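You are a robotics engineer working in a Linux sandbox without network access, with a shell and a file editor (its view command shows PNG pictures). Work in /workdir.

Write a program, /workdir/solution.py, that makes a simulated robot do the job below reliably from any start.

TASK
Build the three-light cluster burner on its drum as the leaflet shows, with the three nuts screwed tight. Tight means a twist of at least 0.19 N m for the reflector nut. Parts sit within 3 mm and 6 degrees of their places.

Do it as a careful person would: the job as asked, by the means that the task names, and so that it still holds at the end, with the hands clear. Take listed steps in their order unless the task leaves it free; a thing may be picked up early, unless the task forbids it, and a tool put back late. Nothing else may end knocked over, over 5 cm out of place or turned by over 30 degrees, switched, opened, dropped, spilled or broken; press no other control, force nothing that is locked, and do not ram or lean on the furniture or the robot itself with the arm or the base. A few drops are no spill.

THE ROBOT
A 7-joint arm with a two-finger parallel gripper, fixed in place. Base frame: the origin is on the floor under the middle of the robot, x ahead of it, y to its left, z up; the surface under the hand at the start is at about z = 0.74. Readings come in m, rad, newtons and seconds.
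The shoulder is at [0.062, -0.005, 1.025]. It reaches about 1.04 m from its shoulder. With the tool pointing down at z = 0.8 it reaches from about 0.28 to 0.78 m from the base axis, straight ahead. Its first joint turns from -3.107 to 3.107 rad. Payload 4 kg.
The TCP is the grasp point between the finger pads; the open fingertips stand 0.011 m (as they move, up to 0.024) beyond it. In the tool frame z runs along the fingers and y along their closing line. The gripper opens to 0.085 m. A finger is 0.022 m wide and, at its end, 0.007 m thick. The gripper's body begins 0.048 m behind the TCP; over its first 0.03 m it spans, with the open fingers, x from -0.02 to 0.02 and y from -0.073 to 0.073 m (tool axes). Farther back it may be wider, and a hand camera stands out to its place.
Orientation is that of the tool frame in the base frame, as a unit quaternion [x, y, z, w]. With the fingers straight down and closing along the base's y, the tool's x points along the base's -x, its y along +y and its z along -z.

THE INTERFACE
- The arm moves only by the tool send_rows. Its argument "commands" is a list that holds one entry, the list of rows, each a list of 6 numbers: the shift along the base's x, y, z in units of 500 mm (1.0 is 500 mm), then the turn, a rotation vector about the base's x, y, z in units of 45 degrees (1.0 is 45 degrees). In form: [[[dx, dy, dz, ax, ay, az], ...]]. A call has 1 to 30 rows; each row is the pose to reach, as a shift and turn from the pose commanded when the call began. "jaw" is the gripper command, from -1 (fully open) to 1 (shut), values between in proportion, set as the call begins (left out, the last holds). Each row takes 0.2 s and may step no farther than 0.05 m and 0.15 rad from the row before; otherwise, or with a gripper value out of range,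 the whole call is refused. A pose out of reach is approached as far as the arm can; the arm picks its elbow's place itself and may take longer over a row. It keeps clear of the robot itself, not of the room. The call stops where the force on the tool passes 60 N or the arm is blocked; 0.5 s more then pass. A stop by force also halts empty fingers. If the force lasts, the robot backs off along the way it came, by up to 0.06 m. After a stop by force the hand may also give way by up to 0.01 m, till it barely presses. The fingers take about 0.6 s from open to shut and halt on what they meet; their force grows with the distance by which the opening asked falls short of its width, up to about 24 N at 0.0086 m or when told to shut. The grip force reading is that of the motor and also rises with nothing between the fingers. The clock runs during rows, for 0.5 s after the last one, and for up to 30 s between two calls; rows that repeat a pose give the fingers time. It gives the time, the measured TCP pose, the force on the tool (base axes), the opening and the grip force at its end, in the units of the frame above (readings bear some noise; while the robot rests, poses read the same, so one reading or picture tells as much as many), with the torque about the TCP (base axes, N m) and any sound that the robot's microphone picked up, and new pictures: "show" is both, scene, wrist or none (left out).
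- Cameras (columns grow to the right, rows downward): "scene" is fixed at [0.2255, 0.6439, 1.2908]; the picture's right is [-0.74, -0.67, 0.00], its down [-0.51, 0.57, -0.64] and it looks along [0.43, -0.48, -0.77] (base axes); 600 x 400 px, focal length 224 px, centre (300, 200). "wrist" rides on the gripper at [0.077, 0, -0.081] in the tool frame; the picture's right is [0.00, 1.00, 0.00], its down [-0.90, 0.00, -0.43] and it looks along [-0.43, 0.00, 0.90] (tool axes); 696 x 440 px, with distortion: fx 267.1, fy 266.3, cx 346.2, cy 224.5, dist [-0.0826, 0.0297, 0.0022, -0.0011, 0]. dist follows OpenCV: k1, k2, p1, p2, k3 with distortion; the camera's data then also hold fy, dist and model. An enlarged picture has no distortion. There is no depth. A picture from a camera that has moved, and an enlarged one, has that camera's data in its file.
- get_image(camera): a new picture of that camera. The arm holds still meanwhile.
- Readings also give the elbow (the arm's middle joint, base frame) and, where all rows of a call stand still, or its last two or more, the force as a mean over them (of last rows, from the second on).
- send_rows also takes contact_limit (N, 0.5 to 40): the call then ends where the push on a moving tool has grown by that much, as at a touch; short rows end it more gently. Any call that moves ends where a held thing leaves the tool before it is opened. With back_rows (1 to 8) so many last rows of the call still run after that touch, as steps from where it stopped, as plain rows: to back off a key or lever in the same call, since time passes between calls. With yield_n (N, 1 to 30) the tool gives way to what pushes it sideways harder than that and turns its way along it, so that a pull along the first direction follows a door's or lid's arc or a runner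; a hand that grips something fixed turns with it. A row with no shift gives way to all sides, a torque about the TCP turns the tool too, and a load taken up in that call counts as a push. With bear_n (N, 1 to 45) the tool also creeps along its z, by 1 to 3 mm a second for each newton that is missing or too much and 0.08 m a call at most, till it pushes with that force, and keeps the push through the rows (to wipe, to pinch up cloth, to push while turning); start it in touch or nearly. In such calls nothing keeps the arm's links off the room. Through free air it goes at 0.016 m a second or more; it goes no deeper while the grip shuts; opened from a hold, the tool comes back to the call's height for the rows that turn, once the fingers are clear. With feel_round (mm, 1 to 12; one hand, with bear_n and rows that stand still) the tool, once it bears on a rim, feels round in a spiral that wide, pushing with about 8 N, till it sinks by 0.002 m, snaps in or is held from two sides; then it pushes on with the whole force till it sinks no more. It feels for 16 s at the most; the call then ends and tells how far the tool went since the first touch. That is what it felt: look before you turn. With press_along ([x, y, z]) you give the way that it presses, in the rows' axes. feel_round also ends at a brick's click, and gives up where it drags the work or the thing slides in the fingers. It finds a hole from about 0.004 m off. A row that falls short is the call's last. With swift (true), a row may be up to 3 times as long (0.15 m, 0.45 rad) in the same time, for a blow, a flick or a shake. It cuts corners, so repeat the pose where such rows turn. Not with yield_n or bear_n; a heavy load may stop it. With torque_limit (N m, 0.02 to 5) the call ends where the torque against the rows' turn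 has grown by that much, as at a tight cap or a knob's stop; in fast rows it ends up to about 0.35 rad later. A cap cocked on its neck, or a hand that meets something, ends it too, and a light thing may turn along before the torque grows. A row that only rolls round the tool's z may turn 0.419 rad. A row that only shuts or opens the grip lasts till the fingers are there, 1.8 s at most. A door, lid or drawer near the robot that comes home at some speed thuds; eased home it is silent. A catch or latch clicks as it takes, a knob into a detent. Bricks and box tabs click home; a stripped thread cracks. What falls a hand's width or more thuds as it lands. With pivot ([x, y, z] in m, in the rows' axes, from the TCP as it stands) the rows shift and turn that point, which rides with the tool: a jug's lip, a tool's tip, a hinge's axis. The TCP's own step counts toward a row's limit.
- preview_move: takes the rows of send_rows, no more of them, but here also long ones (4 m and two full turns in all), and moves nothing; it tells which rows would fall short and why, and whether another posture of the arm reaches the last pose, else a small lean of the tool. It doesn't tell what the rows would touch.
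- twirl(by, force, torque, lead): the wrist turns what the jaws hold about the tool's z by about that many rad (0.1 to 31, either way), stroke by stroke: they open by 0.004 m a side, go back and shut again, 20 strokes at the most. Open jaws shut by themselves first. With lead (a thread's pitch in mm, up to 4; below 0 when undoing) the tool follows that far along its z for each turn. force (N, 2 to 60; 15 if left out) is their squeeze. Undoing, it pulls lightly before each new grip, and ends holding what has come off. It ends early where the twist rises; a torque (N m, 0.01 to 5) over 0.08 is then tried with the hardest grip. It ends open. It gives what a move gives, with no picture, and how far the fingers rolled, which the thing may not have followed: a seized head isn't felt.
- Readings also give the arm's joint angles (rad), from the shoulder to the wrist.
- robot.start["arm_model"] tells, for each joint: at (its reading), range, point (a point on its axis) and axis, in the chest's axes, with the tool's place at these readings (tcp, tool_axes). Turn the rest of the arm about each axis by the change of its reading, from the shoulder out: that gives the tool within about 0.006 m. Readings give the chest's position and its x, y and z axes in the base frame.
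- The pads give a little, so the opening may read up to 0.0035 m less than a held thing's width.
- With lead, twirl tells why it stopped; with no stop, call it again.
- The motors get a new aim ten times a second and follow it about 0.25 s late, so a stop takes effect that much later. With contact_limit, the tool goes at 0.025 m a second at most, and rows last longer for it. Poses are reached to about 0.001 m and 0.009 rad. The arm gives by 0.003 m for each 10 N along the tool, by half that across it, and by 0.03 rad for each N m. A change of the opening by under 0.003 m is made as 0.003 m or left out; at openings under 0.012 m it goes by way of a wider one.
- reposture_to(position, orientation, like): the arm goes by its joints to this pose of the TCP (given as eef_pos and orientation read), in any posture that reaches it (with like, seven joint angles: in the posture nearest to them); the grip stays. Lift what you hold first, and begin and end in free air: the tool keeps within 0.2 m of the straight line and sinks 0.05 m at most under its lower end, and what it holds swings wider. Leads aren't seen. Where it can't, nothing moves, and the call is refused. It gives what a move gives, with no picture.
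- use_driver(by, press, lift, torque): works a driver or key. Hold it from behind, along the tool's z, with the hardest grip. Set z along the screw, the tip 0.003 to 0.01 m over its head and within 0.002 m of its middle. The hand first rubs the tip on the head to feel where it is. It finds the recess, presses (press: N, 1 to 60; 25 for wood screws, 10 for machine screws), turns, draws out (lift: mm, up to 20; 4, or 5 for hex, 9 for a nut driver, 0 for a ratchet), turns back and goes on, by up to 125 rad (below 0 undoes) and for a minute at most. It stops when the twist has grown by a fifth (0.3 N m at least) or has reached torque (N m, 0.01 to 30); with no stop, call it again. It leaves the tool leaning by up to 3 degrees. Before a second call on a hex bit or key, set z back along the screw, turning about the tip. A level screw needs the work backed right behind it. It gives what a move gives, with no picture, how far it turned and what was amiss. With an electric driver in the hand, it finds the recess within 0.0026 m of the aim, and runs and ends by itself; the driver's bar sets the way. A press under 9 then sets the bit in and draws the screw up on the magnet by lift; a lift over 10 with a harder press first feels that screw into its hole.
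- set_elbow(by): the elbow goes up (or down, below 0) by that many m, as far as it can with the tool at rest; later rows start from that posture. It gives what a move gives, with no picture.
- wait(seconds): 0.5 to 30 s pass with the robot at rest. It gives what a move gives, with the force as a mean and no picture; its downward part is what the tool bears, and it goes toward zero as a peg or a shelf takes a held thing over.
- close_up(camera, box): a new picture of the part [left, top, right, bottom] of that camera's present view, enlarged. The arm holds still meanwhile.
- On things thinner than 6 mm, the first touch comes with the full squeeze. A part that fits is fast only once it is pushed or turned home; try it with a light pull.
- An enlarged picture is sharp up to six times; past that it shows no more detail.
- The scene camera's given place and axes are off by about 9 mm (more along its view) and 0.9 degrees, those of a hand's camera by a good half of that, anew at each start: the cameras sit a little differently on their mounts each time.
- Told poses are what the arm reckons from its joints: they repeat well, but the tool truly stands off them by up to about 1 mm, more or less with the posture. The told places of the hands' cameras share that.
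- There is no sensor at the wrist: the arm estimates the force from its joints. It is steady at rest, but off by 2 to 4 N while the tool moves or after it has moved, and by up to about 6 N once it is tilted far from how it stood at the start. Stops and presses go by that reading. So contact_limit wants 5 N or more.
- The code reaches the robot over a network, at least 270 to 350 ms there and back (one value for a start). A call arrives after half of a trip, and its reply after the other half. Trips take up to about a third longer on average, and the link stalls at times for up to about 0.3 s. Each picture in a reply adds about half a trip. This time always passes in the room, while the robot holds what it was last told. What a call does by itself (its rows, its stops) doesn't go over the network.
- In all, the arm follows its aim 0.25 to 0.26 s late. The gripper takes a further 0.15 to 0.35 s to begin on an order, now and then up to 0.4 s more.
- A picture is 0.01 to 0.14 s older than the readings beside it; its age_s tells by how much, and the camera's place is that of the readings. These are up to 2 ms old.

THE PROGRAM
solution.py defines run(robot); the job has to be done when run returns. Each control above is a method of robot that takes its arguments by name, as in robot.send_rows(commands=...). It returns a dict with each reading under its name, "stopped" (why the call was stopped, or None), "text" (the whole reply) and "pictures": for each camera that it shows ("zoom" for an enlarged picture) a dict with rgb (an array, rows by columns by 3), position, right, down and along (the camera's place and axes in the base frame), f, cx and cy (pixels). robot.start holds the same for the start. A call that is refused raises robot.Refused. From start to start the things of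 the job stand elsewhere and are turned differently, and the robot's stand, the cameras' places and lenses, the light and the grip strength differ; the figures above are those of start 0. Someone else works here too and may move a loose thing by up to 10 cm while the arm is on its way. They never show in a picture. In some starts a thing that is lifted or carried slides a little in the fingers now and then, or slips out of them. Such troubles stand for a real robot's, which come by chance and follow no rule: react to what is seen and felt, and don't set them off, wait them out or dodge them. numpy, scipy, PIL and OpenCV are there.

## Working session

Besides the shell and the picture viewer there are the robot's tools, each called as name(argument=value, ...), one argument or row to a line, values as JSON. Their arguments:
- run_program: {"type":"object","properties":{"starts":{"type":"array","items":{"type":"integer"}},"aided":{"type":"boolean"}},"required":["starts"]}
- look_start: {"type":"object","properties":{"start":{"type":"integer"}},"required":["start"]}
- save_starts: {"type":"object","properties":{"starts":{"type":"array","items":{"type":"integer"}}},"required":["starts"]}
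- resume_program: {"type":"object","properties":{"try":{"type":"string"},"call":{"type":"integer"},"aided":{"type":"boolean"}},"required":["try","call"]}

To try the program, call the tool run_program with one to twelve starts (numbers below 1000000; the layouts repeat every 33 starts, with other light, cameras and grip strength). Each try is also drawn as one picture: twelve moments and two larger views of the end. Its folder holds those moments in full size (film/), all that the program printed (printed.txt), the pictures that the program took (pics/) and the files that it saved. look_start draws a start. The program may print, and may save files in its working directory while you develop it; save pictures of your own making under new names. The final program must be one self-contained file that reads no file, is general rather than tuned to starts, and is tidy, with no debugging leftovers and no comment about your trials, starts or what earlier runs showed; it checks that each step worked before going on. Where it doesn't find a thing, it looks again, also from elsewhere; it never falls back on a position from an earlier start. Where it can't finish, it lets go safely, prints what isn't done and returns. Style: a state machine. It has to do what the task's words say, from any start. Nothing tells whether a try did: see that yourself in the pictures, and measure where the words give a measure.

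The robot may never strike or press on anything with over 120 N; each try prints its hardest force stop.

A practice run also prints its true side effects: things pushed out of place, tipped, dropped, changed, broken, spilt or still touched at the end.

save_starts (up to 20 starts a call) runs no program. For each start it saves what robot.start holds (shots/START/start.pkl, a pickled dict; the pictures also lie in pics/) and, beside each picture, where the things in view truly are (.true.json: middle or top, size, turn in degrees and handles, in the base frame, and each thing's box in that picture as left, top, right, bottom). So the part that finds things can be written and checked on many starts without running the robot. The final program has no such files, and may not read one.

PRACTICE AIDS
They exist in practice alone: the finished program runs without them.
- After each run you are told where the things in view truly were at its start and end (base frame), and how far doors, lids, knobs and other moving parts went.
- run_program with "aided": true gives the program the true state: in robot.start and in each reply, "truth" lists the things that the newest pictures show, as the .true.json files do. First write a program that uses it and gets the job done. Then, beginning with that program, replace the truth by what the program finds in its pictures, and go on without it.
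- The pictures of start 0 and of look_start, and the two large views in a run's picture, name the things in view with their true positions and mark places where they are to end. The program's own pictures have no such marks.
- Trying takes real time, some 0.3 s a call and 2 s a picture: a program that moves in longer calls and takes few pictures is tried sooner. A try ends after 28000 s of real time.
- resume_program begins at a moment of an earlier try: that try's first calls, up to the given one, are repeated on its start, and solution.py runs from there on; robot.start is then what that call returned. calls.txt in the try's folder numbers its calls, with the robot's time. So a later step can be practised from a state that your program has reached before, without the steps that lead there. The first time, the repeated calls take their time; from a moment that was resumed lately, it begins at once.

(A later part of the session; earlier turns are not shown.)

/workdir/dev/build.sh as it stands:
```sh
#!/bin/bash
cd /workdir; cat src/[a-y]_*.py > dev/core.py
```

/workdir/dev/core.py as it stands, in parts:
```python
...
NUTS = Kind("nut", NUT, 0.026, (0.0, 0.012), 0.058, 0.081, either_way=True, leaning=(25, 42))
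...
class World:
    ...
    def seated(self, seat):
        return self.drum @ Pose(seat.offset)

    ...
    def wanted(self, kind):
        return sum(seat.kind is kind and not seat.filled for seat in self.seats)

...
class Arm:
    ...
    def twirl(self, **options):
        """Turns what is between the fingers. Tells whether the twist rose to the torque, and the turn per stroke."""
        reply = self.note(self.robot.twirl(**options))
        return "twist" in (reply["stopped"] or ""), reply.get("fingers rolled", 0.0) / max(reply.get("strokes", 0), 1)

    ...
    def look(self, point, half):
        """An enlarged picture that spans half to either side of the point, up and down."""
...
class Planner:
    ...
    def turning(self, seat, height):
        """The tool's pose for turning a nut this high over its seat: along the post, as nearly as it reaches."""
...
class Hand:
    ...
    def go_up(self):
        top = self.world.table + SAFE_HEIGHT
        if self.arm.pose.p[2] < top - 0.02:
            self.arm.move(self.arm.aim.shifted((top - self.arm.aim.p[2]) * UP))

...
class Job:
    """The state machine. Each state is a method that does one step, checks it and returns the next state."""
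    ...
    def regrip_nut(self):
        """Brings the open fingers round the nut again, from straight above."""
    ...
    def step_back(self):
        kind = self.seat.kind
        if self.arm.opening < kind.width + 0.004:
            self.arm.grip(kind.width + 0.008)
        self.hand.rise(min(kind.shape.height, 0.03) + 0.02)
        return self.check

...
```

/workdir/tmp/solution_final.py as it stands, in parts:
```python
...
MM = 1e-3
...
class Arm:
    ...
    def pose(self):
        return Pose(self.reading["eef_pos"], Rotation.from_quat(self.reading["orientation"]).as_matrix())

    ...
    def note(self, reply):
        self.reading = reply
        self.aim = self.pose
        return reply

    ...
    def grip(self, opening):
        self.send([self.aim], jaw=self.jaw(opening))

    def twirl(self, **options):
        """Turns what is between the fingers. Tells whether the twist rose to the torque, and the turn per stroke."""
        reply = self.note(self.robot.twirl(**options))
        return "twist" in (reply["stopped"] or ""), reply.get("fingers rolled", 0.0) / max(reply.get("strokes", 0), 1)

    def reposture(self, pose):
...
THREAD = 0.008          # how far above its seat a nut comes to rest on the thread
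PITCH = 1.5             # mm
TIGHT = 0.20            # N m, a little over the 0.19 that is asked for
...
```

```bash
cd /workdir && cat dev/hooks.py; echo ------; cat dev/nutyaw.py; echo ------; grep -n "def turning" -A28 solution.py; grep -n "class Arm" -A125 solution.py
```

```text
# ---------------- development hooks
import pickle as _pk, time as _tm
def _mm(v): return np.round(np.asarray(v,float)*1e3,1).tolist()
class _Rec:
    def __init__(s,r): s.r=r; s.D=[]; s.tag=''; s.n=0; s.job=None; s.log=open('log.txt','w')
    def p(s,*a): print(*a,file=s.log,flush=True)
    def __getattr__(s,k):
        f=getattr(s.r,k)
        if k in('start','Refused'): return f
        def g(**a):
            try: r=f(**a)
            except s.r.Refused as e: s.p('   REFUSED',k,str(e)[:200]); s.n+=1; raise
            s.n+=1
            if k=='close_up':
                import copy
                j=s.job; pic=dict(r['pictures']['zoom']); pic['rgb']=cv2.imencode('.png',pic['rgb'])[1]
                s.D.append(dict(tag=s.tag,pic=pic,opening=j.arm.opening,truth=r.get('truth'),n=s.n,mount=(j.arm.mount.p,j.arm.mount.R),cit=(j.arm.camera.p,j.arm.camera.R),state=_dump(j)))
            elif k=='twirl': s.p('   twirl',s.n,'t%.0f'%r['time'],a,'z',_mm(r['eef_pos'][2]-s.job.world.table-fingertip(0.026)),r['stopped'],[x for x in r['text'].split('\n') if 'roll' in x or 'sound' in x or 'stroke' in x],np.round(r['joint angles'],1).tolist())
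            elif r.get('stopped') or 'out of reach' in r['text'] or 'sound' in r['text'] or 'feel_round' in a:
                s.p('   call',s.n,k,{x:y for x,y in a.items() if x!='commands'},'|',[x for x in r['text'].split('\n') if not x.startswith(('eef_pos','orientation','elbow','chest','moment'))])
            return r
        return g
def _dump(j):
    P=lambda q: q and (q.p,q.R)
    w=j.world
    return dict(table=w.table,drum=P(w.drum),boards=[(P(b.pose),b.half) for b in w.boards],loose=[(t.kind.name,P(t.pose),t.level,t.score,t.sure) for t in w.loose],
        filled=[s.filled for s in w.seats],seat=j.seat and w.seats.index(j.seat),held=P(j.hand.held),kind=j.hand.kind and j.hand.kind.name,thing=j.thing and (j.thing.kind.name,P(j.thing.pose)))
def _wrap(name,fmt,R):
    f=globals()[name]
    def g(*a,**k):
        r=f(*a,**k); R.p('   '+name,fmt(r,*a)); return r
    globals()[name]=g
def run(robot):
    R=_Rec(robot); j=R.job=Job(R)
    _wrap('locate_held',lambda r,v,k,h:(_mm(r[0].p-h.p),np.round(np.degrees(turn_of(r[0].R@h.R.T)),1).tolist(),round(r[1],2),'open',_mm(j.arm.opening)),R)
    _wrap('locate_burner',lambda r,v,w,d,*a:(_mm(r[0].p-d.p),round(float(np.degrees(turn_of(r[0].R@d.R.T))[2]),1),round(r[1],2)),R)
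    _wrap('height_on_seat',lambda r,*a:r and (_mm(r[0]),round(r[1],2)),R)
    low=j.hand.lower
    def lower(q,**k):
        r=low(q,**k); R.p('   lower',k,'short',_mm(r),'xy',_mm((j.arm.pose.p-q.p)[:2]),'F',j.arm.reading['force']); return r
    j.hand.lower=lower
    rt=j.retry
    def retry(st,why):
        R.p('   RETRY',why); return rt(st,why)
    j.retry=retry
    un=j.hand.untangle
    def untangle():
        f=lambda: (np.round(j.arm.reading['joint angles'],1).tolist(),'t%.0f'%j.arm.reading['time'])
        a=f(); un(); R.p('   untangle',a,f())
    j.hand.untangle=untangle
    ob=Finder.observe
    def observe(f,wanted=None):
        old=list(f.world.loose); t0=_tm.process_time(); ob(f,wanted); new=[t for t in f.world.loose if t not in old]
        R.p('   observe %.0fs'%(_tm.process_time()-t0),'gone',len([t for t in old if t not in f.world.loose]),[(t.kind.name[:6],np.round(t.middle*1e3).astype(int).tolist(),'' if t.pose.axis[2]>0.99 else 'tilt%.0f'%np.degrees(np.arccos(t.pose.axis[2])),round(float(t.score),2),'' if t.sure else '?') for t in new],wanted and new and _mm(min((t.middle-wanted.middle for t in new),key=np.linalg.norm)))
    Finder.observe=observe
    state=j.get_ready
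    try:
        while state:
            R.tag=state.__name__
            x=''
            if R.tag=='pick': x='%s at %s lean %.0f tilt %.0f open %.0f cost %.1f'%(j.thing.kind.name,_mm(j.thing.middle),np.degrees(lean_of(j.grasp.held)),np.degrees(np.arcsin(j.grasp.pose.R[2,0])),j.grasp.opening*1e3,j.grasp.cost)
            if R.tag=='take_stock' and j.world.drum: x='mount %s drum %s boards %s'%(_mm(j.arm.mount.p),_mm(j.world.drum.p),[(_mm(b.pose.p[:2]),_mm(b.half)) for b in j.world.boards])
            R.p(R.tag,'n',R.n,'t%.0f'%j.arm.reading['time'],np.round(j.arm.reading['joint angles'],1).tolist() if R.tag in('pick','insert','choose') else '',x)
            if STOP_AT(j,R.tag): break
            state=state()
    finally: _pk.dump(R.D,open('views.pkl','wb'))
STOP_AT=lambda j,tag: False
------
import pickle,glob,re,sys,numpy as np
rows=[]
for f in sorted(sum((glob.glob('/workdir/runs/%s_*/views.pkl'%r) for r in sys.argv[1:]),[])):
    D=pickle.load(open(f,'rb')); log=open(f.replace('views.pkl','log.txt')).read()
    g=[float(x) for x in re.findall(r"grasp_force: ([0-9.]+)",log)]; g=np.median([x for x in g if x>15] or [0])
    out=[]; placed=None
    for d in D:
        st=d['state']
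        if not d['truth'] or st['seat'] not in (4,5,6): continue
        nuts=[x for x in d['truth'] if 'nut' in x['name']]
        if d['tag']=='carry':
            h=[x for x in nuts if x['centre'][2]>0.815]
            placed=h[0] if h else None
        if d['tag']=='check' and placed:
            h=sorted((x for x in nuts if x['centre'][2]>0.79),key=lambda x:np.hypot(x['centre'][0]-placed['centre'][0],x['centre'][1]-placed['centre'][1]))
            if h: out.append((round((h[0]['yaw']-placed['yaw']+180)%360-180),placed['tilt']))
    rows.append((g,f.split('/')[-2],out))
for r in sorted(rows): print('%.0f'%r[0],r[1],r[2])
------
940:    def turning(self, seat, height):
941-        """The tool's pose for turning a nut this high over its seat: along the post, as nearly as it reaches."""
942-        middle = self.world.seated(seat).p + (height + TURNING_MARGIN + PAD) * UP
943-        for tilt in np.radians(np.arange(0, 8, 0.5)):
944-            R = tool_axes(self.arm.bearing(middle), tilt)
945-            pose = Pose(middle - (fingertip(NUTS.width) - PAD) * R[:, 2], R)
946-            if self.arm.stretch(pose) > 0.010:
947-                break
948-        return pose
949-
950-    def choose(self, thing, seat=None, also_without=None):
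951-        """The best grasp that takes the thing to its seat; failing that, one that gets it to a better start."""
952-        obstacles = Obstacles(self.world, without=(thing, also_without))
953-        seatings = {}
954-
955-        def onward(grasp):
956-            lean = lean_of(grasp.held)
957-            key = round(lean, 2), round(grasp.held.R[1, 0], 2) * (thing.kind is REFLECTORS)
958-            if key not in seatings:
959-                direct = seat and self.fits(thing.kind, lean, LEAN_MARGIN)
960-                seatings[key] = self.seating(seat, grasp.held, obstacles)[0] if direct else np.inf
961-            if seatings[key] < np.inf:
962-                cut_off = max(np.radians(12) - lean, 0) * (thing.kind is MANTLES)    # its top would be out of view
963-                return seatings[key] + 3.0 * cut_off
964-            if thing.kind is not PILOTS and LEANS[0] <= lean <= LEANS[1]:
965-                return STAND_UP
966-            lies = any(LEANS[0] <= wrap(lean + quarter) <= LEANS[1] for quarter in (-np.pi / 2, np.pi / 2))
967-            return LAY_DOWN if lies else np.inf
968-
--
1694:    def turning_pose(self):
1695-        return self.planner.turning(self.seat, min(self.too_high, THREAD))
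1696-
1697-    def regrip_nut(self):
1698-        """Brings the open fingers round the nut again, from straight above."""
1699-        arm, hand = self.arm, self.hand
1700-        if not hand.travel(self.turning_pose().shifted(0.04 * UP), NUTS.width + 0.010):
1701-            return self.retry(self.check, "the hand did not get to the drum")
1702-        if not self.track_burner(arm.look(self.world.seated(self.seat).p, 0.045), self.seat):
1703-            return self.find_burner(self.check)
1704-        pose = self.turning_pose()
1705-        if not arm.settle(pose.shifted(0.016 * UP)) or hand.lower(pose) > 0.004:
1706-            return self.retry(self.step_back, "the fingers met something")
1707-        return self.tighten
1708-
1709-    def screw(self):
1710-        """Goes on from where the nut was let go, if the hand stands well there."""
1711-        arm, pose = self.arm, self.turning_pose()
1712-        if arm.tangled or angle_between(arm.pose.axis, pose.axis) > 0.08 or abs(arm.pose.p[2] - pose.p[2]) > 0.006:
1713-            self.hand.rise(0.02)
1714-            return self.regrip_nut
1715-        arm.settle(Pose(pose.p, swing(arm.pose.axis, pose.axis) @ arm.pose.R))
1716-        return self.tighten
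1717-
1718-    def tighten(self):
1719-        """Runs the nut down until the twist rises, then turns on with the hardest grip."""
1720-        arm, seat = self.arm, self.seat
1721-        lowest, highest = (self.planner.turning(seat, height).p[2] for height in (0.0, THREAD))
1722-        for by in (31, 31, 31, 8) if self.too_high > 0.002 else (8,):
605:class Arm:
606-    """Motion, grip and pictures, with a model of what the arm can reach."""
607-
608-    def __init__(self, robot):
609-        self.robot = robot
610-        self.reading = robot.start
611-        self.aim = self.pose
612-        self.lens = robot.start["pictures"]["wrist"]
613-        self.camera = self.pose.inverse() @ told_pose(self.lens)    # in the tool's frame, as told
614-        self.mount = Pose()                                         # how it truly sits there
615-        model = robot.start["arm_model"]
616-        chest = Pose(robot.start["chest position"], np.array(robot.start["chest axes"]).T)
617-        joints = chest.apply(model["point"])
618-        self.shoulder = np.array([joints[0][0], joints[0][1], joints[1][2]])
619-        self.upper = np.linalg.norm(joints[3] - joints[1])
620-        self.fore = np.linalg.norm(joints[5] - joints[3])
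621-        self.hand = np.linalg.norm(chest.apply(model["tcp"]) - joints[5])
622-
623-    @property
624-    def pose(self):
625-        return Pose(self.reading["eef_pos"], Rotation.from_quat(self.reading["orientation"]).as_matrix())
626-
627-    @property
628-    def opening(self):
629-        return self.reading["opening"]
630-
631-    def bearing(self, point):
632-        return float(np.arctan2(point[1] - self.shoulder[1], point[0] - self.shoulder[0]))
633-
634-    def wrist(self, pose):
635-        return pose.p - self.hand * pose.axis
636-
637-    @property
638-    def tangled(self):
639-        """Whether the wrist has flipped over or wound up, or the elbow has swung far aside."""
640-        joints = np.abs(self.reading["joint angles"])
641-        reach = unit(self.wrist(self.pose) - self.shoulder)
642-        bend = np.cross(reach, self.reading["elbow"] - self.shoulder)
643-        return joints[4] > 1.9 or joints[6] > 2.8 or angle_between(bend, np.cross(reach, UP)) > 0.8
644-
645-    def posture(self, pose):
646-        """The seven joint angles, elbow up, that reach this pose; None if it is out of easy reach."""
647-        w = self.wrist(pose) - self.shoulder
648-        d = np.linalg.norm(w)
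649-        if not NEAREST < d < self.upper + self.fore - 0.002:
650-            return None
651-        q1 = np.arctan2(w[1], w[0])
652-        q4 = np.pi - np.arccos((self.upper ** 2 + self.fore ** 2 - d * d) / (2 * self.upper * self.fore))
653-        q2 = np.arccos(w[2] / d) - np.arccos((self.upper ** 2 + d * d - self.fore ** 2) / (2 * self.upper * d))
654-        forearm = turn(q1 * UP) @ turn([0, q2 + q4, 0])
655-        a, q6, b = Rotation.from_matrix(forearm.T @ pose.R @ np.diag([-1.0, -1.0, 1.0])).as_euler("ZYZ")
656-        if abs(a) > 2.2:
657-            a, q6, b = wrap(a + np.pi), -q6, wrap(b + np.pi)
658-        if abs(q6) > 1.97 or abs(b) > 2.75:
659-            return None
660-        return np.array([q1, q2, 0.0, q4, -a, q6, -b])
661-
662-    def stretch(self, pose):
663-        """How much farther the wrist could go from the shoulder."""
664-        return self.upper + self.fore - np.linalg.norm(self.wrist(pose) - self.shoulder)
665-
666-    def within_reach(self, pose):
667-        """The pose, drawn in or pushed out as far as the arm's length demands."""
668-        w = self.wrist(pose) - self.shoulder
669-        limits = np.sqrt(np.maximum(np.array([NEAREST, self.upper + self.fore - 0.002]) ** 2 - w[2] ** 2, 0))
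670-        out = np.hypot(w[0], w[1])
671-        return pose.shifted(unit(w * [1, 1, 0]) * (np.clip(out, *limits) - out))
672-
673-    def note(self, reply):
674-        self.reading = reply
675-        self.aim = self.pose
676-        return reply
677-
678-    def send(self, poses, **options):
679-        """Runs the poses as rows. Tells whether all of them were carried out."""
680-        for first in range(0, len(poses), 30):
681-            batch = poses[first:first + 30]
682-            rows = [[float(x) for x in (*(q.p - self.aim.p) / 0.5, *turn_of(q.R @ self.aim.R.T) / (np.pi / 4))]
683-                    for q in batch]
684-            try:
685-                reply = self.note(self.robot.send_rows(commands=[rows], **options))
686-            except self.robot.Refused:
687-                return False
688-            if reply["stopped"] or "out of reach" in reply["text"]:
689-                return False
690-            self.aim = batch[-1].toward(self.pose, 0.5)
691-        return True
692-
693-    def between(self, start, goal, share):
694-        """A pose on the straight way, turning so that the wrist never winds past its end."""
695-        yaws = [np.arctan2(q.R[0, 1], -q.R[1, 1]) for q in (start, goal)]
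696-        yaws = [self.bearing(q.p) + wrap(yaw - self.bearing(q.p)) for q, yaw in zip((start, goal), yaws)]
697-        a, b = (Pose(q.p, turn(-yaw * UP) @ q.R) for q, yaw in zip((start, goal), yaws))
698-        level = a.toward(b, share)
699-        return self.within_reach(Pose(level.p, turn((yaws[0] + share * (yaws[1] - yaws[0])) * UP) @ level.R))
700-
701-    def path(self, start, goal, step=0.045):
702-        """Rows from start to goal, with a soft start and end."""
703-        samples = [self.between(start, goal, s) for s in np.linspace(0, 1, 9)]
704-        count = 8 * max(max(np.linalg.norm(b.p - a.p) / step, np.linalg.norm(turn_of(b.R @ a.R.T)) / 0.13)
705-                        for a, b in itertools.pairwise(samples))
706-        speeds = np.r_[0.5, np.ones(int(np.ceil(max(count - 1, 0)))), 0.5]
707-        return [self.between(start, goal, s) for s in np.cumsum(speeds) / speeds.sum()]
708-
709-    def jaw(self, opening):
710-        return float(np.clip(1 - 2 * opening / FULL_OPENING, -1, 1))
711-
712-    def move(self, *goals, step=0.045, opening=None, **options):
713-        poses, start = [], self.aim
714-        for goal in goals:
715-            poses += self.path(start, goal, step)
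716-            start = goal
717-        if opening is not None:
718-            options["jaw"] = self.jaw(opening)
719-        return self.send(poses + poses[-1:], **options)
720-
721-    def settle(self, pose):
722-        """Comes to rest at a pose close by, as exactly as the arm can."""
723-        for _ in range(3):
724-            self.aim = self.pose
725-            if not self.move(pose, step=0.02) or np.linalg.norm(self.pose.p - pose.p) < 0.0003:
726-                break
727-        return np.linalg.norm(self.pose.p - pose.p) < 0.002
728-
729-    def grip(self, opening):
730-        self.send([self.aim], jaw=self.jaw(opening))
```

```bash
cd /workdir && cat > dev/audit.py <<'E'


# ---------------- audit: is each finished nut at the end of what the grip can give?
class _Spy:
    def __init__(s, r): s.r = r; s.job = None; s.line = []
    def yaw(s, r):
        j = s.job; p = j.world.seated(j.seat).p; T = r.get('truth') or []
        n = [x for x in T if 'nut' in x['name'] and np.hypot(x['centre'][0]-p[0], x['centre'][1]-p[1]) < 0.01]
        d = [x for x in T if 'drum' in x['name']]
        return n and '%d/%s@%.3f' % (n[0]['yaw'], d and int(d[0]['yaw']), n[0]['centre'][2])
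    def __getattr__(s, k):
        f = getattr(s.r, k)
        if k in ('start', 'Refused'): return f
        def g(**a):
            r = f(**a); j = s.job
            if k == 'twirl':
                z = (r['eef_pos'][2] - j.planner.turning(j.seat, 0).p[2]) * 1e3
                s.line.append('[%g,%g %s r%.1f/%s z%+.0f o%.0f %s]' % (a['by'], a['torque'], (r['stopped'] or '-')[:14], r.get('fingers rolled', -1), r.get('strokes'), z, r['opening']*1e3, s.yaw(r)))
            elif k == 'close_up' and j.seat and j.seat.kind is NUTS and j.seat.filled:
                s.line.append('see %s' % s.yaw(r))
            return r
        return g
def run(robot):
    R = _Spy(robot); j = R.job = Job(R); log = open('log.txt', 'w')
    state = j.get_ready
    while state:
        if state == j.choose:
            if R.line: print('nut', j.world.seats.index(j.seat), 'tight', j.seat.tight, *R.line, sep=' ', file=log, flush=True); R.line = []
            if not j.world.wanted(NUTS): break
        state = state()
    for seat in (s for s in j.world.seats if s.kind is NUTS):
        j.seat, j.too_high = seat, 0.0
        if j.regrip_nut() == j.tighten:
            j.arm.twirl(by=1.5, force=60, torque=0.20); j.arm.twirl(by=3, force=60, torque=0.35)
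        j.step_back(); j.arm.look(j.world.seated(seat).p, 0.045)
        print('AUDIT', j.world.seats.index(seat), *R.line, file=log, flush=True)
        print('AUDIT', R.line[0], '->', R.line[-1]); R.line = []
    j.hand.go_up()
E
cat dev/core.py dev/audit.py > solution.py && python -c "import solution"
```

```text
(no output)
```

run_program(
  starts=[2003,2001,2010,2008,2004,1999],
  aided=true,
)

```text
start 2003: the program ran to its end; ended at 1664 s after 284 calls; force stops 0; side effects: none; picture: runs/055_start2003/film.png
truly, at the start (base frame, m): cluster drum middle [0.47, 0.319, 0.78], turned 93.0 degrees; spacer sleeve middle [0.404, 0.752, 0.75], turned -9.0 degrees; clay nozzle middle [0.398, 0.114, 0.766], turned 41.0 degrees; round mantle middle [0.449, 0.105, 0.77], turned -90.0 degrees; spacer sleeve middle [0.415, 0.477, 0.76], turned -134.0 degrees; clay nozzle middle [0.507, 0.154, 0.766], turned 84.0 degrees; round mantle middle [0.575, 0.094, 0.77], turned 167.0 degrees; spacer sleeve middle [0.377, 0.678, 0.76], turned -85.0 degrees; clay nozzle middle [0.423, 0.022, 0.766], turned 71.0 degrees; round mantle middle [0.544, -0.04, 0.77], turned 148.0 degrees; enamel reflector middle [0.539, 0.569, 0.762], turned 1.0 degrees; pilot tube middle [0.533, 0.678, 0.797], turned -92.0 degrees; reflector nut middle [0.444, -0.034, 0.756], turned 34.0 degrees; reflector nut middle [0.381, 0.023, 0.756], turned -102.0 degrees; reflector nut middle [0.471, 0.025, 0.756], turned 62.0 degrees; cluster burner parts board middle [0.523, 0.082, 0.745], turned -92.0 degrees
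truly, at the end (base frame, m): cluster drum middle [0.47, 0.319, 0.78], turned 92.0 degrees; clay nozzle middle [0.398, 0.114, 0.766], turned 41.0 degrees; round mantle middle [0.449, 0.105, 0.77], turned -90.0 degrees; clay nozzle middle [0.507, 0.154, 0.766], turned 84.0 degrees; round mantle middle [0.575, 0.094, 0.77], turned 167.0 degrees; clay nozzle middle [0.423, 0.022, 0.766], turned 71.0 degrees; round mantle middle [0.544, -0.04, 0.77], turned 148.0 degrees; enamel reflector middle [0.473, 0.319, 0.806], turned -28.0 degrees; pilot tube middle [0.533, 0.678, 0.797], turned -92.0 degrees; reflector nut middle [0.427, 0.318, 0.804], turned 91.0 degrees; reflector nut middle [0.497, 0.28, 0.804], turned -32.0 degrees; reflector nut middle [0.495, 0.36, 0.804], turned 90.0 degrees; cluster burner parts board middle [0.523, 0.082, 0.745], turned -92.0 degrees; cluster burner parts board middle [0.49, 0.585, 0.757], turned -92.0 degrees
nut: it sits too high
nut: it sits too high
nut: it sits too high
AUDIT see -32/92@0.804 -> see -32/92@0.804
AUDIT see 90/92@0.804 -> see 90/92@0.804
AUDIT see 91/92@0.804 -> see 91/92@0.804

start 2001: the program ran to its end; ended at 1145 s after 229 calls; force stops 0; side effects: none; picture: runs/055_start2001/film.png
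truly, at the start (base frame, m): cluster drum middle [0.509, 0.447, 0.78], turned 92.0 degrees; spacer sleeve middle [0.363, 0.824, 0.76], turned 15.0 degrees; clay nozzle middle [0.416, 0.274, 0.766], turned -10.0 degrees; round mantle middle [0.523, 0.24, 0.77], turned 25.0 degrees; spacer sleeve middle [0.371, 0.587, 0.76], turned 15.0 degrees; clay nozzle middle [0.467, 0.273, 0.766], turned 139.0 degrees; round mantle middle [0.461, 0.21, 0.77], turned -158.0 degrees; spacer sleeve middle [0.324, 0.622, 0.76], turned 158.0 degrees; clay nozzle middle [0.416, 0.217, 0.766], turned 39.0 degrees; round mantle middle [0.517, 0.053, 0.77], turned 103.0 degrees; enamel reflector middle [0.467, 0.624, 0.762], turned 89.0 degrees; pilot tube middle [0.485, 0.785, 0.797], turned -90.0 degrees; reflector nut middle [0.44, 0.104, 0.756], turned -85.0 degrees; reflector nut middle [0.399, 0.168, 0.756], turned -143.0 degrees; reflector nut middle [0.333, 0.047, 0.756], turned -62.0 degrees; cluster burner parts board middle [0.444, 0.17, 0.745], turned -88.0 degrees
truly, at the end (base frame, m): cluster drum middle [0.509, 0.447, 0.78], turned 92.0 degrees; clay nozzle middle [0.416, 0.274, 0.766], turned -10.0 degrees; round mantle middle [0.523, 0.24, 0.77], turned 25.0 degrees; clay nozzle middle [0.493, 0.279, 0.766], turned 140.0 degrees; round mantle middle [0.461, 0.21, 0.77], turned -158.0 degrees; clay nozzle middle [0.416, 0.217, 0.766], turned 39.0 degrees; round mantle middle [0.517, 0.053, 0.77], turned 103.0 degrees; enamel reflector middle [0.512, 0.447, 0.806], turned 92.0 degrees; pilot tube middle [0.485, 0.785, 0.797], turned -90.0 degrees; reflector nut middle [0.466, 0.445, 0.804], turned -69.0 degrees; reflector nut middle [0.536, 0.408, 0.804], turned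 -102.0 degrees; reflector nut middle [0.533, 0.488, 0.804], turned -37.0 degrees; cluster burner leaflet middle [0.767, 0.388, 0.873], turned -77.0 degrees; cluster burner parts board middle [0.445, 0.69, 0.757], turned -90.0 degrees; cluster burner parts board middle [0.444, 0.17, 0.745], turned -88.0 degrees
AUDIT see -101/92@0.804 -> see -102/92@0.804
AUDIT see -36/92@0.804 -> see -37/92@0.804
AUDIT see -69/92@0.804 -> see -69/92@0.804

start 2010: the program ran to its end; ended at 1241 s after 233 calls; force stops 0; side effects: none; picture: runs/055_start2010/film.png
truly, at the start (base frame, m): cluster drum middle [0.59, 0.324, 0.78], turned -124.0 degrees; spacer sleeve middle [0.505, 0.708, 0.76], turned 48.0 degrees; clay nozzle middle [0.523, -0.004, 0.766], turned -165.0 degrees; round mantle middle [0.409, 0.099, 0.77], turned 95.0 degrees; spacer sleeve middle [0.43, 0.618, 0.76], turned 19.0 degrees; clay nozzle middle [0.531, 0.03, 0.766], turned 173.0 degrees; round mantle middle [0.483, 0.116, 0.77], turned 52.0 degrees; spacer sleeve middle [0.463, 0.542, 0.76], turned 150.0 degrees; clay nozzle middle [0.407, 0.146, 0.766], turned 24.0 degrees; round mantle middle [0.664, -0.052, 0.77], turned 70.0 degrees; enamel reflector middle [0.583, 0.556, 0.762], turned -88.0 degrees; pilot tube middle [0.579, 0.691, 0.797], turned -88.0 degrees; reflector nut middle [0.403, -0.061, 0.753], turned 3.0 degrees; reflector nut middle [0.611, 0.109, 0.756], turned 140.0 degrees; reflector nut middle [0.557, 0.076, 0.756], turned 21.0 degrees; cluster burner parts board middle [0.545, 0.07, 0.745], turned -90.0 degrees
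truly, at the end (base frame, m): cluster drum middle [0.59, 0.324, 0.78], turned -125.0 degrees; clay nozzle middle [0.523, -0.004, 0.766], turned -165.0 degrees; round mantle middle [0.409, 0.099, 0.77], turned 95.0 degrees; clay nozzle middle [0.531, 0.03, 0.766], turned 173.0 degrees; round mantle middle [0.483, 0.116, 0.77], turned 52.0 degrees; clay nozzle middle [0.407, 0.146, 0.766], turned 24.0 degrees; round mantle middle [0.664, -0.052, 0.77], turned 70.0 degrees; enamel reflector middle [0.587, 0.326, 0.806], turned -125.0 degrees; pilot tube middle [0.579, 0.691, 0.797], turned -88.0 degrees; reflector nut middle [0.546, 0.306, 0.804], turned -169.0 degrees; reflector nut middle [0.591, 0.372, 0.804], turned 167.0 degrees; reflector nut middle [0.625, 0.3, 0.804], turned 19.0 degrees; cluster burner leaflet middle [0.832, 0.246, 0.873], turned -86.0 degrees; cluster burner parts board middle [0.545, 0.07, 0.745], turned -90.0 degrees; cluster burner parts board middle [0.542, 0.595, 0.757], turned -88.0 degrees
AUDIT see 20/-125@0.804 -> see 19/-125@0.804
AUDIT see 167/-125@0.804 -> see 167/-125@0.804
AUDIT see -169/-125@0.804 -> see -169/-125@0.804

start 2008: the program ran to its end; ended at 1272 s after 243 calls; force stops 0; side effects: none; picture: runs/055_start2008/film.png
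truly, at the start (base frame, m): cluster drum middle [0.581, 0.38, 0.78], turned 118.0 degrees; spacer sleeve middle [0.628, 0.772, 0.76], turned -4.0 degrees; clay nozzle middle [0.529, 0.029, 0.766], turned 93.0 degrees; round mantle middle [0.58, 0.225, 0.77], turned 116.0 degrees; spacer sleeve middle [0.412, 0.695, 0.76], turned 75.0 degrees; clay nozzle middle [0.593, 0.169, 0.766], turned 48.0 degrees; round mantle middle [0.625, 0.12, 0.77], turned -90.0 degrees; spacer sleeve middle [0.433, 0.594, 0.76], turned 24.0 degrees; clay nozzle middle [0.504, 0.142, 0.766], turned 20.0 degrees; round mantle middle [0.615, 0.056, 0.77], turned 145.0 degrees; enamel reflector middle [0.537, 0.597, 0.762], turned 176.0 degrees; pilot tube middle [0.565, 0.735, 0.797], turned -92.0 degrees; reflector nut middle [0.493, 0.21, 0.756], turned 3.0 degrees; reflector nut middle [0.456, -0.005, 0.756], turned 164.0 degrees; reflector nut middle [0.406, 0.17, 0.756], turned -169.0 degrees; cluster burner parts board middle [0.545, 0.12, 0.745], turned -90.0 degrees
truly, at the end (base frame, m): cluster drum middle [0.581, 0.38, 0.78], turned 117.0 degrees; clay nozzle middle [0.529, 0.029, 0.766], turned 93.0 degrees; round mantle middle [0.58, 0.225, 0.77], turned 116.0 degrees; clay nozzle middle [0.593, 0.169, 0.766], turned 48.0 degrees; round mantle middle [0.625, 0.12, 0.77], turned -90.0 degrees; clay nozzle middle [0.504, 0.142, 0.766], turned 20.0 degrees; round mantle middle [0.615, 0.056, 0.77], turned 145.0 degrees; enamel reflector middle [0.584, 0.381, 0.806], turned 117.0 degrees; pilot tube middle [0.468, 0.071, 0.758], turned 51.0 degrees; reflector nut middle [0.543, 0.361, 0.804], turned 13.0 degrees; reflector nut middle [0.623, 0.357, 0.804], turned 172.0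 degrees; reflector nut middle [0.586, 0.428, 0.804], turned -161.0 degrees; cluster burner parts board middle [0.545, 0.12, 0.745], turned -90.0 degrees; cluster burner parts board middle [0.521, 0.642, 0.757], turned -92.0 degrees; cluster burner leaflet middle [0.92, 0.291, 0.873], turned -83.0 degrees
spacer sleeve: a pilot tube was put down for now
AUDIT see 172/117@0.804 -> see 172/117@0.804
AUDIT see -161/117@0.804 -> see -161/117@0.804
AUDIT see 13/117@0.804 -> see 13/117@0.804

start 2004: the program ran to its end; ended at 1259 s after 235 calls; force stops 0; side effects: none; picture: runs/055_start2004/film.png
truly, at the start (base frame, m): cluster drum middle [0.473, 0.469, 0.78], turned -103.0 degrees; spacer sleeve middle [0.609, 0.768, 0.75], turned -96.0 degrees; clay nozzle middle [0.489, 0.307, 0.766], turned 81.0 degrees; round mantle middle [0.539, 0.312, 0.77], turned 50.0 degrees; spacer sleeve middle [0.316, 0.851, 0.76], turned 32.0 degrees; clay nozzle middle [0.307, 0.29, 0.766], turned -59.0 degrees; round mantle middle [0.339, 0.219, 0.77], turned 156.0 degrees; spacer sleeve middle [0.321, 0.631, 0.76], turned -59.0 degrees; clay nozzle middle [0.431, 0.18, 0.766], turned 105.0 degrees; round mantle middle [0.578, 0.127, 0.77], turned 113.0 degrees; enamel reflector middle [0.444, 0.725, 0.762], turned -16.0 degrees; pilot tube middle [0.485, 0.835, 0.797], turned -90.0 degrees; reflector nut middle [0.375, 0.268, 0.756], turned 176.0 degrees; reflector nut middle [0.398, 0.223, 0.756], turned -163.0 degrees; reflector nut middle [0.382, 0.136, 0.756], turned 1.0 degrees; cluster burner parts board middle [0.445, 0.22, 0.745], turned -90.0 degrees
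truly, at the end (base frame, m): cluster drum middle [0.474, 0.47, 0.78], turned -103.0 degrees; clay nozzle middle [0.489, 0.307, 0.766], turned 81.0 degrees; round mantle middle [0.539, 0.312, 0.77], turned 50.0 degrees; clay nozzle middle [0.307, 0.29, 0.766], turned -59.0 degrees; round mantle middle [0.364, 0.146, 0.77], turned 156.0 degrees; clay nozzle middle [0.431, 0.18, 0.766], turned 105.0 degrees; round mantle middle [0.578, 0.127, 0.77], turned 113.0 degrees; enamel reflector middle [0.47, 0.471, 0.806], turned 17.0 degrees; pilot tube middle [0.485, 0.835, 0.797], turned -90.0 degrees; reflector nut middle [0.457, 0.515, 0.804], turned 155.0 degrees; reflector nut middle [0.439, 0.437, 0.804], turned -159.0 degrees; reflector nut middle [0.515, 0.46, 0.804], turned 6.0 degrees; cluster burner parts board middle [0.445, 0.22, 0.745], turned -90.0 degrees; cluster burner leaflet middle [0.804, 0.492, 0.873], turned -109.0 degrees; cluster burner parts board middle [0.445, 0.74, 0.757], turned -90.0 degrees
spacer sleeve: a spacer sleeve was put down for now
AUDIT see 7/-103@0.804 -> see 6/-103@0.804
AUDIT see 155/-103@0.804 -> see 155/-103@0.804
AUDIT see -159/-103@0.804 -> see -159/-103@0.804

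start 1999: the program ran to its end; ended at 1177 s after 221 calls; force stops 0; side effects: none; picture: runs/055_start1999/film.png
truly, at the start (base frame, m): cluster drum middle [0.513, 0.329, 0.78], turned -177.0 degrees; spacer sleeve middle [0.441, 0.689, 0.76], turned -165.0 degrees; clay nozzle middle [0.428, 0.139, 0.766], turned 1.0 degrees; round mantle middle [0.611, 0.168, 0.77], turned 164.0 degrees; spacer sleeve middle [0.367, 0.59, 0.76], turned 139.0 degrees; clay nozzle middle [0.49, 0.027, 0.766], turned 101.0 degrees; round mantle middle [0.494, 0.092, 0.77], turned 33.0 degrees; spacer sleeve middle [0.389, 0.488, 0.76], turned -153.0 degrees; clay nozzle middle [0.51, 0.144, 0.766], turned -18.0 degrees; round mantle middle [0.621, -0.107, 0.753], turned 158.0 degrees; enamel reflector middle [0.523, 0.516, 0.762], turned 15.0 degrees; pilot tube middle [0.52, 0.685, 0.797], turned -86.0 degrees; reflector nut middle [0.447, 0.026, 0.756], turned -47.0 degrees; reflector nut middle [0.373, -0.044, 0.756], turned 78.0 degrees; reflector nut middle [0.358, 0.009, 0.756], turned 144.0 degrees; cluster burner parts board middle [0.495, 0.07, 0.745], turned -90.0 degrees
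truly, at the end (base frame, m): cluster drum middle [0.513, 0.329, 0.78], turned -177.0 degrees; clay nozzle middle [0.428, 0.139, 0.766], turned 1.0 degrees; round mantle middle [0.611, 0.168, 0.77], turned 164.0 degrees; clay nozzle middle [0.49, 0.027, 0.766], turned 101.0 degrees; round mantle middle [0.494, 0.092, 0.77], turned 33.0 degrees; clay nozzle middle [0.51, 0.144, 0.766], turned -18.0 degrees; round mantle middle [0.621, -0.107, 0.753], turned 158.0 degrees; enamel reflector middle [0.513, 0.333, 0.806], turned 62.0 degrees; pilot tube middle [0.52, 0.685, 0.797], turned -86.0 degrees; reflector nut middle [0.552, 0.357, 0.804], turned -23.0 degrees; reflector nut middle [0.472, 0.353, 0.804], turned 114.0 degrees; reflector nut middle [0.515, 0.286, 0.804], turned 178.0 degrees; cluster burner leaflet middle [0.8, 0.235, 0.873], turned -97.0 degrees; cluster burner parts board middle [0.495, 0.07, 0.745], turned -90.0 degrees; cluster burner parts board middle [0.487, 0.588, 0.757], turned -86.0 degrees
AUDIT see -22/-177@0.804 -> see -23/-177@0.804
AUDIT see 115/-177@0.804 -> see 114/-177@0.804
AUDIT see 178/-177@0.804 -> see 178/-177@0.804
```

```bash
cd /workdir && cp tmp/solution_final.py solution.py && md5sum solution.py && for d in runs/055_*; do echo "== $d"; cat $d/log.txt; done
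```

```text
26bd02dd88dfcefc1381dfd92663b1a6  solution.py
== runs/055_start1999
nut 4 tight True [31,0.2 - r15.9/6 z+5 o38 160/-177@0.808] [31,0.2 - r15.5/6 z+2 o38 -10/-177@0.805] [31,0.2 the twist at t r6.3/5 z+1 o38 -21/-177@0.804] [6,0.35 - r5.1/7 z+0 o38 -22/-178@0.804] see -22/-178@0.804
nut 5 tight True [31,0.2 - r15.7/6 z+4 o38 -55/-177@0.808] [31,0.2 - r15.7/6 z+2 o38 126/-177@0.805] [31,0.2 the twist at t r6.3/5 z+1 o38 117/-177@0.804] [6,0.35 the twist at t r1.7/3 z-0 o38 115/-177@0.804] see 115/-177@0.804
nut 6 tight True [31,0.2 - r16.2/6 z+5 o38 -28/-177@0.808] [31,0.2 - r15.7/6 z+1 o38 151/-177@0.805] [31,0.2 the twist at t r5.6/4 z+1 o38 179/-177@0.804] [6,0.35 the twist at t r0.0/2 z+0 o38 178/-177@0.804] see 178/-177@0.804
AUDIT 4 see -22/-177@0.804 [1.5,0.2 the twist at t r0.0/2 z+1 o39 -22/-177@0.804] [3,0.35 - r3.0/2 z+0 o39 -23/-177@0.804] see -23/-177@0.804
AUDIT 5 see 115/-177@0.804 [1.5,0.2 the twist at t r0.0/2 z+0 o38 114/-177@0.804] [3,0.35 - r3.0/3 z+0 o39 114/-177@0.804] see 114/-177@0.804
AUDIT 6 see 178/-177@0.804 [1.5,0.2 the twist at t r0.0/2 z+0 o39 178/-177@0.804] [3,0.35 - r3.0/2 z+0 o39 178/-177@0.804] see 178/-177@0.804
== runs/055_start2001
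nut 5 tight True [31,0.2 - r15.7/6 z+3 o38 154/92@0.808] [31,0.2 - r12.4/5 z+0 o38 164/92@0.806] [31,0.2 the twist at t r9.7/6 z-2 o38 -36/92@0.804] [6,0.35 the twist at t r0.0/2 z+0 o38 -36/92@0.804] see -36/92@0.804
nut 4 tight True [31,0.2 - r16.2/6 z+5 o38 61/92@0.808] [31,0.2 - r15.7/6 z+3 o38 -119/92@0.805] [31,0.2 the twist at t r5.6/4 z+3 o38 -100/92@0.804] [6,0.35 the twist at t r0.0/2 z+0 o38 -101/92@0.804] see -101/92@0.804
nut 6 tight True [31,0.2 - r15.7/6 z+3 o38 117/92@0.808] [31,0.2 - r15.7/6 z+1 o38 -64/92@0.805] [31,0.2 the twist at t r5.6/4 z+0 o38 -66/92@0.804] [6,0.35 the twist at t r0.0/2 z+0 o38 -69/92@0.804] see -69/92@0.804
AUDIT 4 see -101/92@0.804 [1.5,0.2 the twist at t r0.0/2 z+1 o38 -102/92@0.804] [3,0.35 - r3.0/3 z+0 o38 -102/92@0.804] see -102/92@0.804
AUDIT 5 see -36/92@0.804 [1.5,0.2 the twist at t r0.0/2 z-0 o38 -36/92@0.804] [3,0.35 - r3.0/4 z-1 o39 -37/92@0.804] see -37/92@0.804
AUDIT 6 see -69/92@0.804 [1.5,0.2 the twist at t r0.0/2 z+1 o39 -69/92@0.804] [3,0.35 - r3.0/5 z+1 o38 -69/92@0.804] see -69/92@0.804
== runs/055_start2003
nut 5 tight True [31,0.2 - r16.1/6 z+8 o38 -112/93@0.808] [31,0.2 the grip shut  r6.3/3 z+13 o10 -113/93@0.807] [31,0.2 - r12.4/7 z+17 o17 -113/93@0.807] [6,0.35 - r6.0/3 z+15 o18 -105/92@0.807] [1.5,0.2 - r1.5/2 z+16 o17 -105/92@0.807] [1.5,0.2 - r1.5/2 z+16 o18 -105/92@0.807] see -105/92@0.807 see -105/92@0.807 see -105/92@0.807 [31,0.2 the twist at t r15.2/7 z+6 o40 91/92@0.804] [6,0.35 - r6.0/3 z+2 o39 90/92@0.804] see 90/92@0.804
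nut 4 tight True [31,0.2 - r16.9/6 z+9 o38 83/92@0.808] [31,0.2 the grip shut  r9.4/4 z+13 o10 4/92@0.807] [31,0.2 it turns too h r4.1/4 z+14 o18 4/92@0.807] [6,0.35 - r6.0/3 z+14 o18 7/92@0.807] [1.5,0.2 - r1.5/2 z+15 o18 7/92@0.807] [1.5,0.2 - r1.5/2 z+16 o18 7/92@0.807] see 7/92@0.807 see 7/92@0.807 see 7/92@0.807 [31,0.2 - r12.9/5 z+4 o40 -8/92@0.804] [31,0.2 the twist at t r0.4/2 z+4 o38 -31/92@0.804] [6,0.35 - r6.0/4 z+2 o38 -32/92@0.804] see -32/92@0.804
nut 6 tight True [31,0.2 - r16.2/6 z+10 o39 -116/92@0.808] [31,0.2 the grip shut  r6.3/3 z+13 o10 -119/92@0.807] [31,0.2 the grip shut  r12.6/5 z+20 o0 -119/92@0.807] [8,0.2 the jaws are s r0.0/0 z+20 o0 -119/92@0.807] see -119/92@0.807 see -119/92@0.807 see -119/92@0.807 [31,0.2 the twist at t r15.1/7 z+5 o38 92/92@0.804] [6,0.35 - r6.0/4 z+2 o38 92/92@0.804] see 92/92@0.804
AUDIT 4 see -32/92@0.804 [1.5,0.2 the twist at t r0.4/2 z+1 o40 -32/92@0.804] [3,0.35 - r3.0/2 z+1 o39 -32/92@0.804] see -32/92@0.804
AUDIT 5 see 90/92@0.804 [1.5,0.2 the twist at t r0.4/2 z+0 o38 90/92@0.804] [3,0.35 - r3.0/3 z+0 o39 90/92@0.804] see 90/92@0.804
AUDIT 6 see 91/92@0.804 [1.5,0.2 - r1.5/2 z-0 o38 91/92@0.804] [3,0.35 - r3.0/3 z+2 o39 91/92@0.804] see 91/92@0.804
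== runs/055_start2004
nut 4 tight True [31,0.2 - r15.5/6 z+5 o38 -155/-103@0.808] [31,0.2 - r12.4/5 z+1 o38 -143/-103@0.806] [31,0.2 the twist at t r9.7/6 z-1 o38 7/-103@0.804] [6,0.35 - r6.0/4 z-1 o38 6/-104@0.804] see 6/-104@0.804
nut 5 tight True [31,0.2 - r15.7/6 z+4 o38 -19/-103@0.808] [31,0.2 - r15.7/6 z+2 o38 161/-103@0.805] [31,0.2 the twist at t r6.3/5 z+0 o38 155/-103@0.804] [6,0.35 - r6.0/3 z+1 o39 155/-103@0.804] see 155/-103@0.804
nut 6 tight True [31,0.2 - r15.7/6 z+5 o38 29/-103@0.808] [31,0.2 - r12.6/5 z+2 o38 29/-103@0.806] [31,0.2 the twist at t r9.4/6 z+1 o38 -158/-103@0.804] [6,0.35 - r6.0/4 z+1 o39 -159/-103@0.804] see -159/-103@0.804
AUDIT 4 see 7/-103@0.804 [1.5,0.2 the twist at t r0.5/2 z-0 o39 7/-103@0.804] [3,0.35 - r3.0/3 z-0 o39 6/-103@0.804] see 6/-103@0.804
AUDIT 5 see 155/-103@0.804 [1.5,0.2 the twist at t r0.0/2 z-0 o38 155/-103@0.804] [3,0.35 - r3.0/3 z-1 o39 155/-103@0.804] see 155/-103@0.804
AUDIT 6 see -159/-103@0.804 [1.5,0.2 the twist at t r0.0/2 z+1 o40 -159/-103@0.804] [3,0.35 - r3.0/3 z+1 o39 -159/-103@0.804] see -159/-103@0.804
== runs/055_start2008
nut 5 tight True [31,0.2 - r15.5/6 z+4 o38 37/117@0.808] [31,0.2 - r15.7/6 z+1 o38 -143/118@0.805] [31,0.2 the twist at t r6.5/5 z-0 o38 -160/117@0.804] [6,0.35 - r6.0/5 z-1 o38 -161/117@0.804] see -161/117@0.804
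nut 4 tight True [31,0.2 - r15.2/6 z+4 o38 29/117@0.808] [31,0.2 - r15.7/6 z+2 o38 -151/117@0.805] [31,0.2 the twist at t r6.5/5 z+0 o38 172/117@0.804] [6,0.35 the twist at t r3.1/4 z+0 o39 172/117@0.804] see 172/117@0.804
nut 6 tight True [31,0.2 - r15.9/6 z+6 o38 -163/117@0.808] [31,0.2 - r15.7/6 z+3 o38 17/117@0.805] [31,0.2 the twist at t r5.6/4 z+2 o38 15/117@0.804] [6,0.35 - r6.0/6 z+0 o38 13/117@0.804] see 13/117@0.804
AUDIT 4 see 172/117@0.804 [1.5,0.2 the twist at t r0.0/2 z-1 o38 172/117@0.804] [3,0.35 - r3.0/3 z-0 o39 172/117@0.804] see 172/117@0.804
AUDIT 5 see -161/117@0.804 [1.5,0.2 the twist at t r0.0/2 z+0 o38 -161/117@0.804] [3,0.35 - r3.0/3 z+0 o39 -161/117@0.804] see -161/117@0.804
AUDIT 6 see 13/117@0.804 [1.5,0.2 the twist at t r0.0/2 z+0 o40 13/117@0.804] [3,0.35 - r3.0/3 z+1 o39 13/117@0.804] see 13/117@0.804
== runs/055_start2010
nut 5 tight True [31,0.2 - r15.7/6 z+6 o38 -7/-125@0.808] [31,0.2 - r15.7/6 z+5 o38 171/-125@0.805] [31,0.2 the twist at t r6.1/5 z+5 o38 168/-125@0.804] [6,0.35 - r6.0/3 z+1 o38 167/-125@0.804] see 167/-125@0.804
nut 4 tight True [31,0.2 - r15.4/6 z+4 o38 -134/-125@0.808] [31,0.2 - r15.7/6 z+2 o38 46/-125@0.805] [31,0.2 the twist at t r6.5/5 z+1 o38 21/-125@0.804] [6,0.35 - r6.0/4 z+1 o39 19/-125@0.804] see 19/-125@0.804
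nut 6 tight True see -160/-125@0.811 [31,0.2 - r15.9/6 z+6 o38 9/-125@0.808] [31,0.2 - r15.9/6 z+5 o38 178/-125@0.805] [31,0.2 the twist at t r5.6/4 z+5 o38 -168/-125@0.804] [6,0.35 - r6.0/5 z+1 o38 -169/-125@0.804] see -169/-125@0.804
AUDIT 4 see 20/-125@0.804 [1.5,0.2 - r1.5/3 z+0 o39 19/-125@0.804] [3,0.35 - r3.0/3 z+0 o40 19/-125@0.804] see 19/-125@0.804
AUDIT 5 see 167/-125@0.804 [1.5,0.2 the twist at t r0.0/2 z+1 o38 167/-125@0.804] [3,0.35 - r3.0/3 z+1 o39 167/-125@0.804] see 167/-125@0.804
AUDIT 6 see -169/-125@0.804 [1.5,0.2 the twist at t r0.0/2 z+0 o38 -169/-125@0.804] [3,0.35 - r3.0/2 z+1 o38 -169/-125@0.804] see -169/-125@0.804
```

```bash
cd /workdir && grep -n "def rise" -A12 src/*.py && grep -n "def lower" -A14 src/*.py && grep -n "^NUTS\|^TURNING_MARGIN\|^PAD\|^MM" src/*.py && python3 - <<'E'
import re
p='src/e_arm.py'; s=open(p).read()
old='''        """Turns what is between the fingers. Tells whether the twist rose to the torque, and the turn per stroke."""
        reply = self.note(self.robot.twirl(**options))
        return "twist" in (reply["stopped"] or ""), reply.get("fingers rolled", 0.0) / max(reply.get("strokes", 0), 1)
'''
new='''        """Turns what is between the fingers. Tells if the twist rose to the torque, the turn, and that per stroke."""
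        reply = self.note(self.robot.twirl(**options))
        rolled = reply.get("fingers rolled", 0.0)
        return "twist" in (reply["stopped"] or ""), rolled, rolled / max(reply.get("strokes", 0), 1)
'''
assert old in s; open(p,'w').write(s.replace(old,new))
p='src/i_job.py'; s=open(p).read()
old='''        lowest, highest = (self.planner.turning(seat, height).p[2] for height in (0.0, THREAD))
        for by in (31, 31, 31, 8) if self.too_high > 0.002 else (8,):
            seat.tight, pace = arm.twirl(by=by, force=15, torque=TIGHT, lead=PITCH)
            down = seat.tight or pace < 2
            drift = arm.pose.p[2] - np.clip(arm.pose.p[2], lowest, lowest if down else highest)
            if abs(drift) > 0.001:
'''
new='''        lowest, to_go = self.planner.turning(seat, 0.0).p[2], min(self.too_high, THREAD) + 0.001
        for by in (31, 31, 31, 8) if self.too_high > 0.002 else (8,):
            seat.tight, rolled, pace = arm.twirl(by=by, force=15, torque=TIGHT, lead=PITCH)
            down = seat.tight or pace < 2
            if arm.opening < NUTS.width:                # the fingers have climbed off the nut
                seat.tight = down = False
                arm.grip(NUTS.width + 0.010)
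            to_go = 0.0 if down else max(to_go - rolled / (2 * np.pi) * PITCH * MM, 0.0)
            drift = arm.pose.p[2] - np.clip(arm.pose.p[2], lowest, lowest + to_go)
            if abs(drift) > 0.001:
'''
assert old in s; open(p,'w').write(s.replace(old,new))
E
cp tmp/solution_final.py tmp/solution_run042_043.py; dev/build.sh; grep -n "twirl(" dev/core.py; awk 'length>120' dev/core.py | wc -l; cat dev/core.py dev/audit.py > solution.py && python -c "import solution"
```

```text
src/i_job.py:39:    def rise(self, by):
src/i_job.py-40-        return self.arm.move(self.arm.aim.shifted(by * UP), step=0.015)
src/i_job.py-41-
src/i_job.py-42-    def lower(self, pose, step=0.002, limit=7):
src/i_job.py-43-        """Goes slowly to the pose, or until the hand feels something. Tells how far short it ends."""
src/i_job.py-44-        self.arm.move(pose, step=step, contact_limit=limit)
src/i_job.py-45-        return self.arm.pose.p[2] - pose.p[2]
src/i_job.py-46-
src/i_job.py-47-    def go_up(self):
src/i_job.py-48-        top = self.world.table + SAFE_HEIGHT
src/i_job.py-49-        if self.arm.pose.p[2] < top - 0.02:
src/i_job.py-50-            self.arm.move(self.arm.aim.shifted((top - self.arm.aim.p[2]) * UP))
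src/i_job.py-51-
src/i_job.py:42:    def lower(self, pose, step=0.002, limit=7):
src/i_job.py-43-        """Goes slowly to the pose, or until the hand feels something. Tells how far short it ends."""
src/i_job.py-44-        self.arm.move(pose, step=step, contact_limit=limit)
src/i_job.py-45-        return self.arm.pose.p[2] - pose.p[2]
src/i_job.py-46-
src/i_job.py-47-    def go_up(self):
src/i_job.py-48-        top = self.world.table + SAFE_HEIGHT
src/i_job.py-49-        if self.arm.pose.p[2] < top - 0.02:
src/i_job.py-50-            self.arm.move(self.arm.aim.shifted((top - self.arm.aim.p[2]) * UP))
src/i_job.py-51-
src/i_job.py-52-    def untangle(self):
src/i_job.py-53-        """Takes up the plain posture again, high up and with the hand in line with the forearm."""
src/i_job.py-54-        arm = self.arm
src/i_job.py-55-        self.go_up()
src/i_job.py-56-        bearing = np.clip(arm.bearing(arm.pose.p), 0.2, 0.9)
src/a_head.py:19:MM = 1e-3
src/d_world.py:25:NUTS = Kind("nut", NUT, 0.026, (0.0, 0.012), 0.058, 0.081, either_way=True, leaning=(25, 42))
src/f_plan.py:3:PAD = 0.011             # half the width of a finger pad
src/f_plan.py:4:PAD_MARGIN = 0.0022     # how far the pads stay above a part's foot
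src/f_plan.py:5:TURNING_MARGIN = 0.0035
732:    def twirl(self, **options):
734:        reply = self.note(self.robot.twirl(**options))
1724:            seat.tight, rolled, pace = arm.twirl(by=by, force=15, torque=TIGHT, lead=PITCH)
1736:            firm = arm.twirl(by=6, force=60, torque=FIRM)[0]
1737:            seat.tight = seat.tight or firm or any(arm.twirl(by=1.5, force=60, torque=TIGHT)[0] for _ in range(2))
0
```

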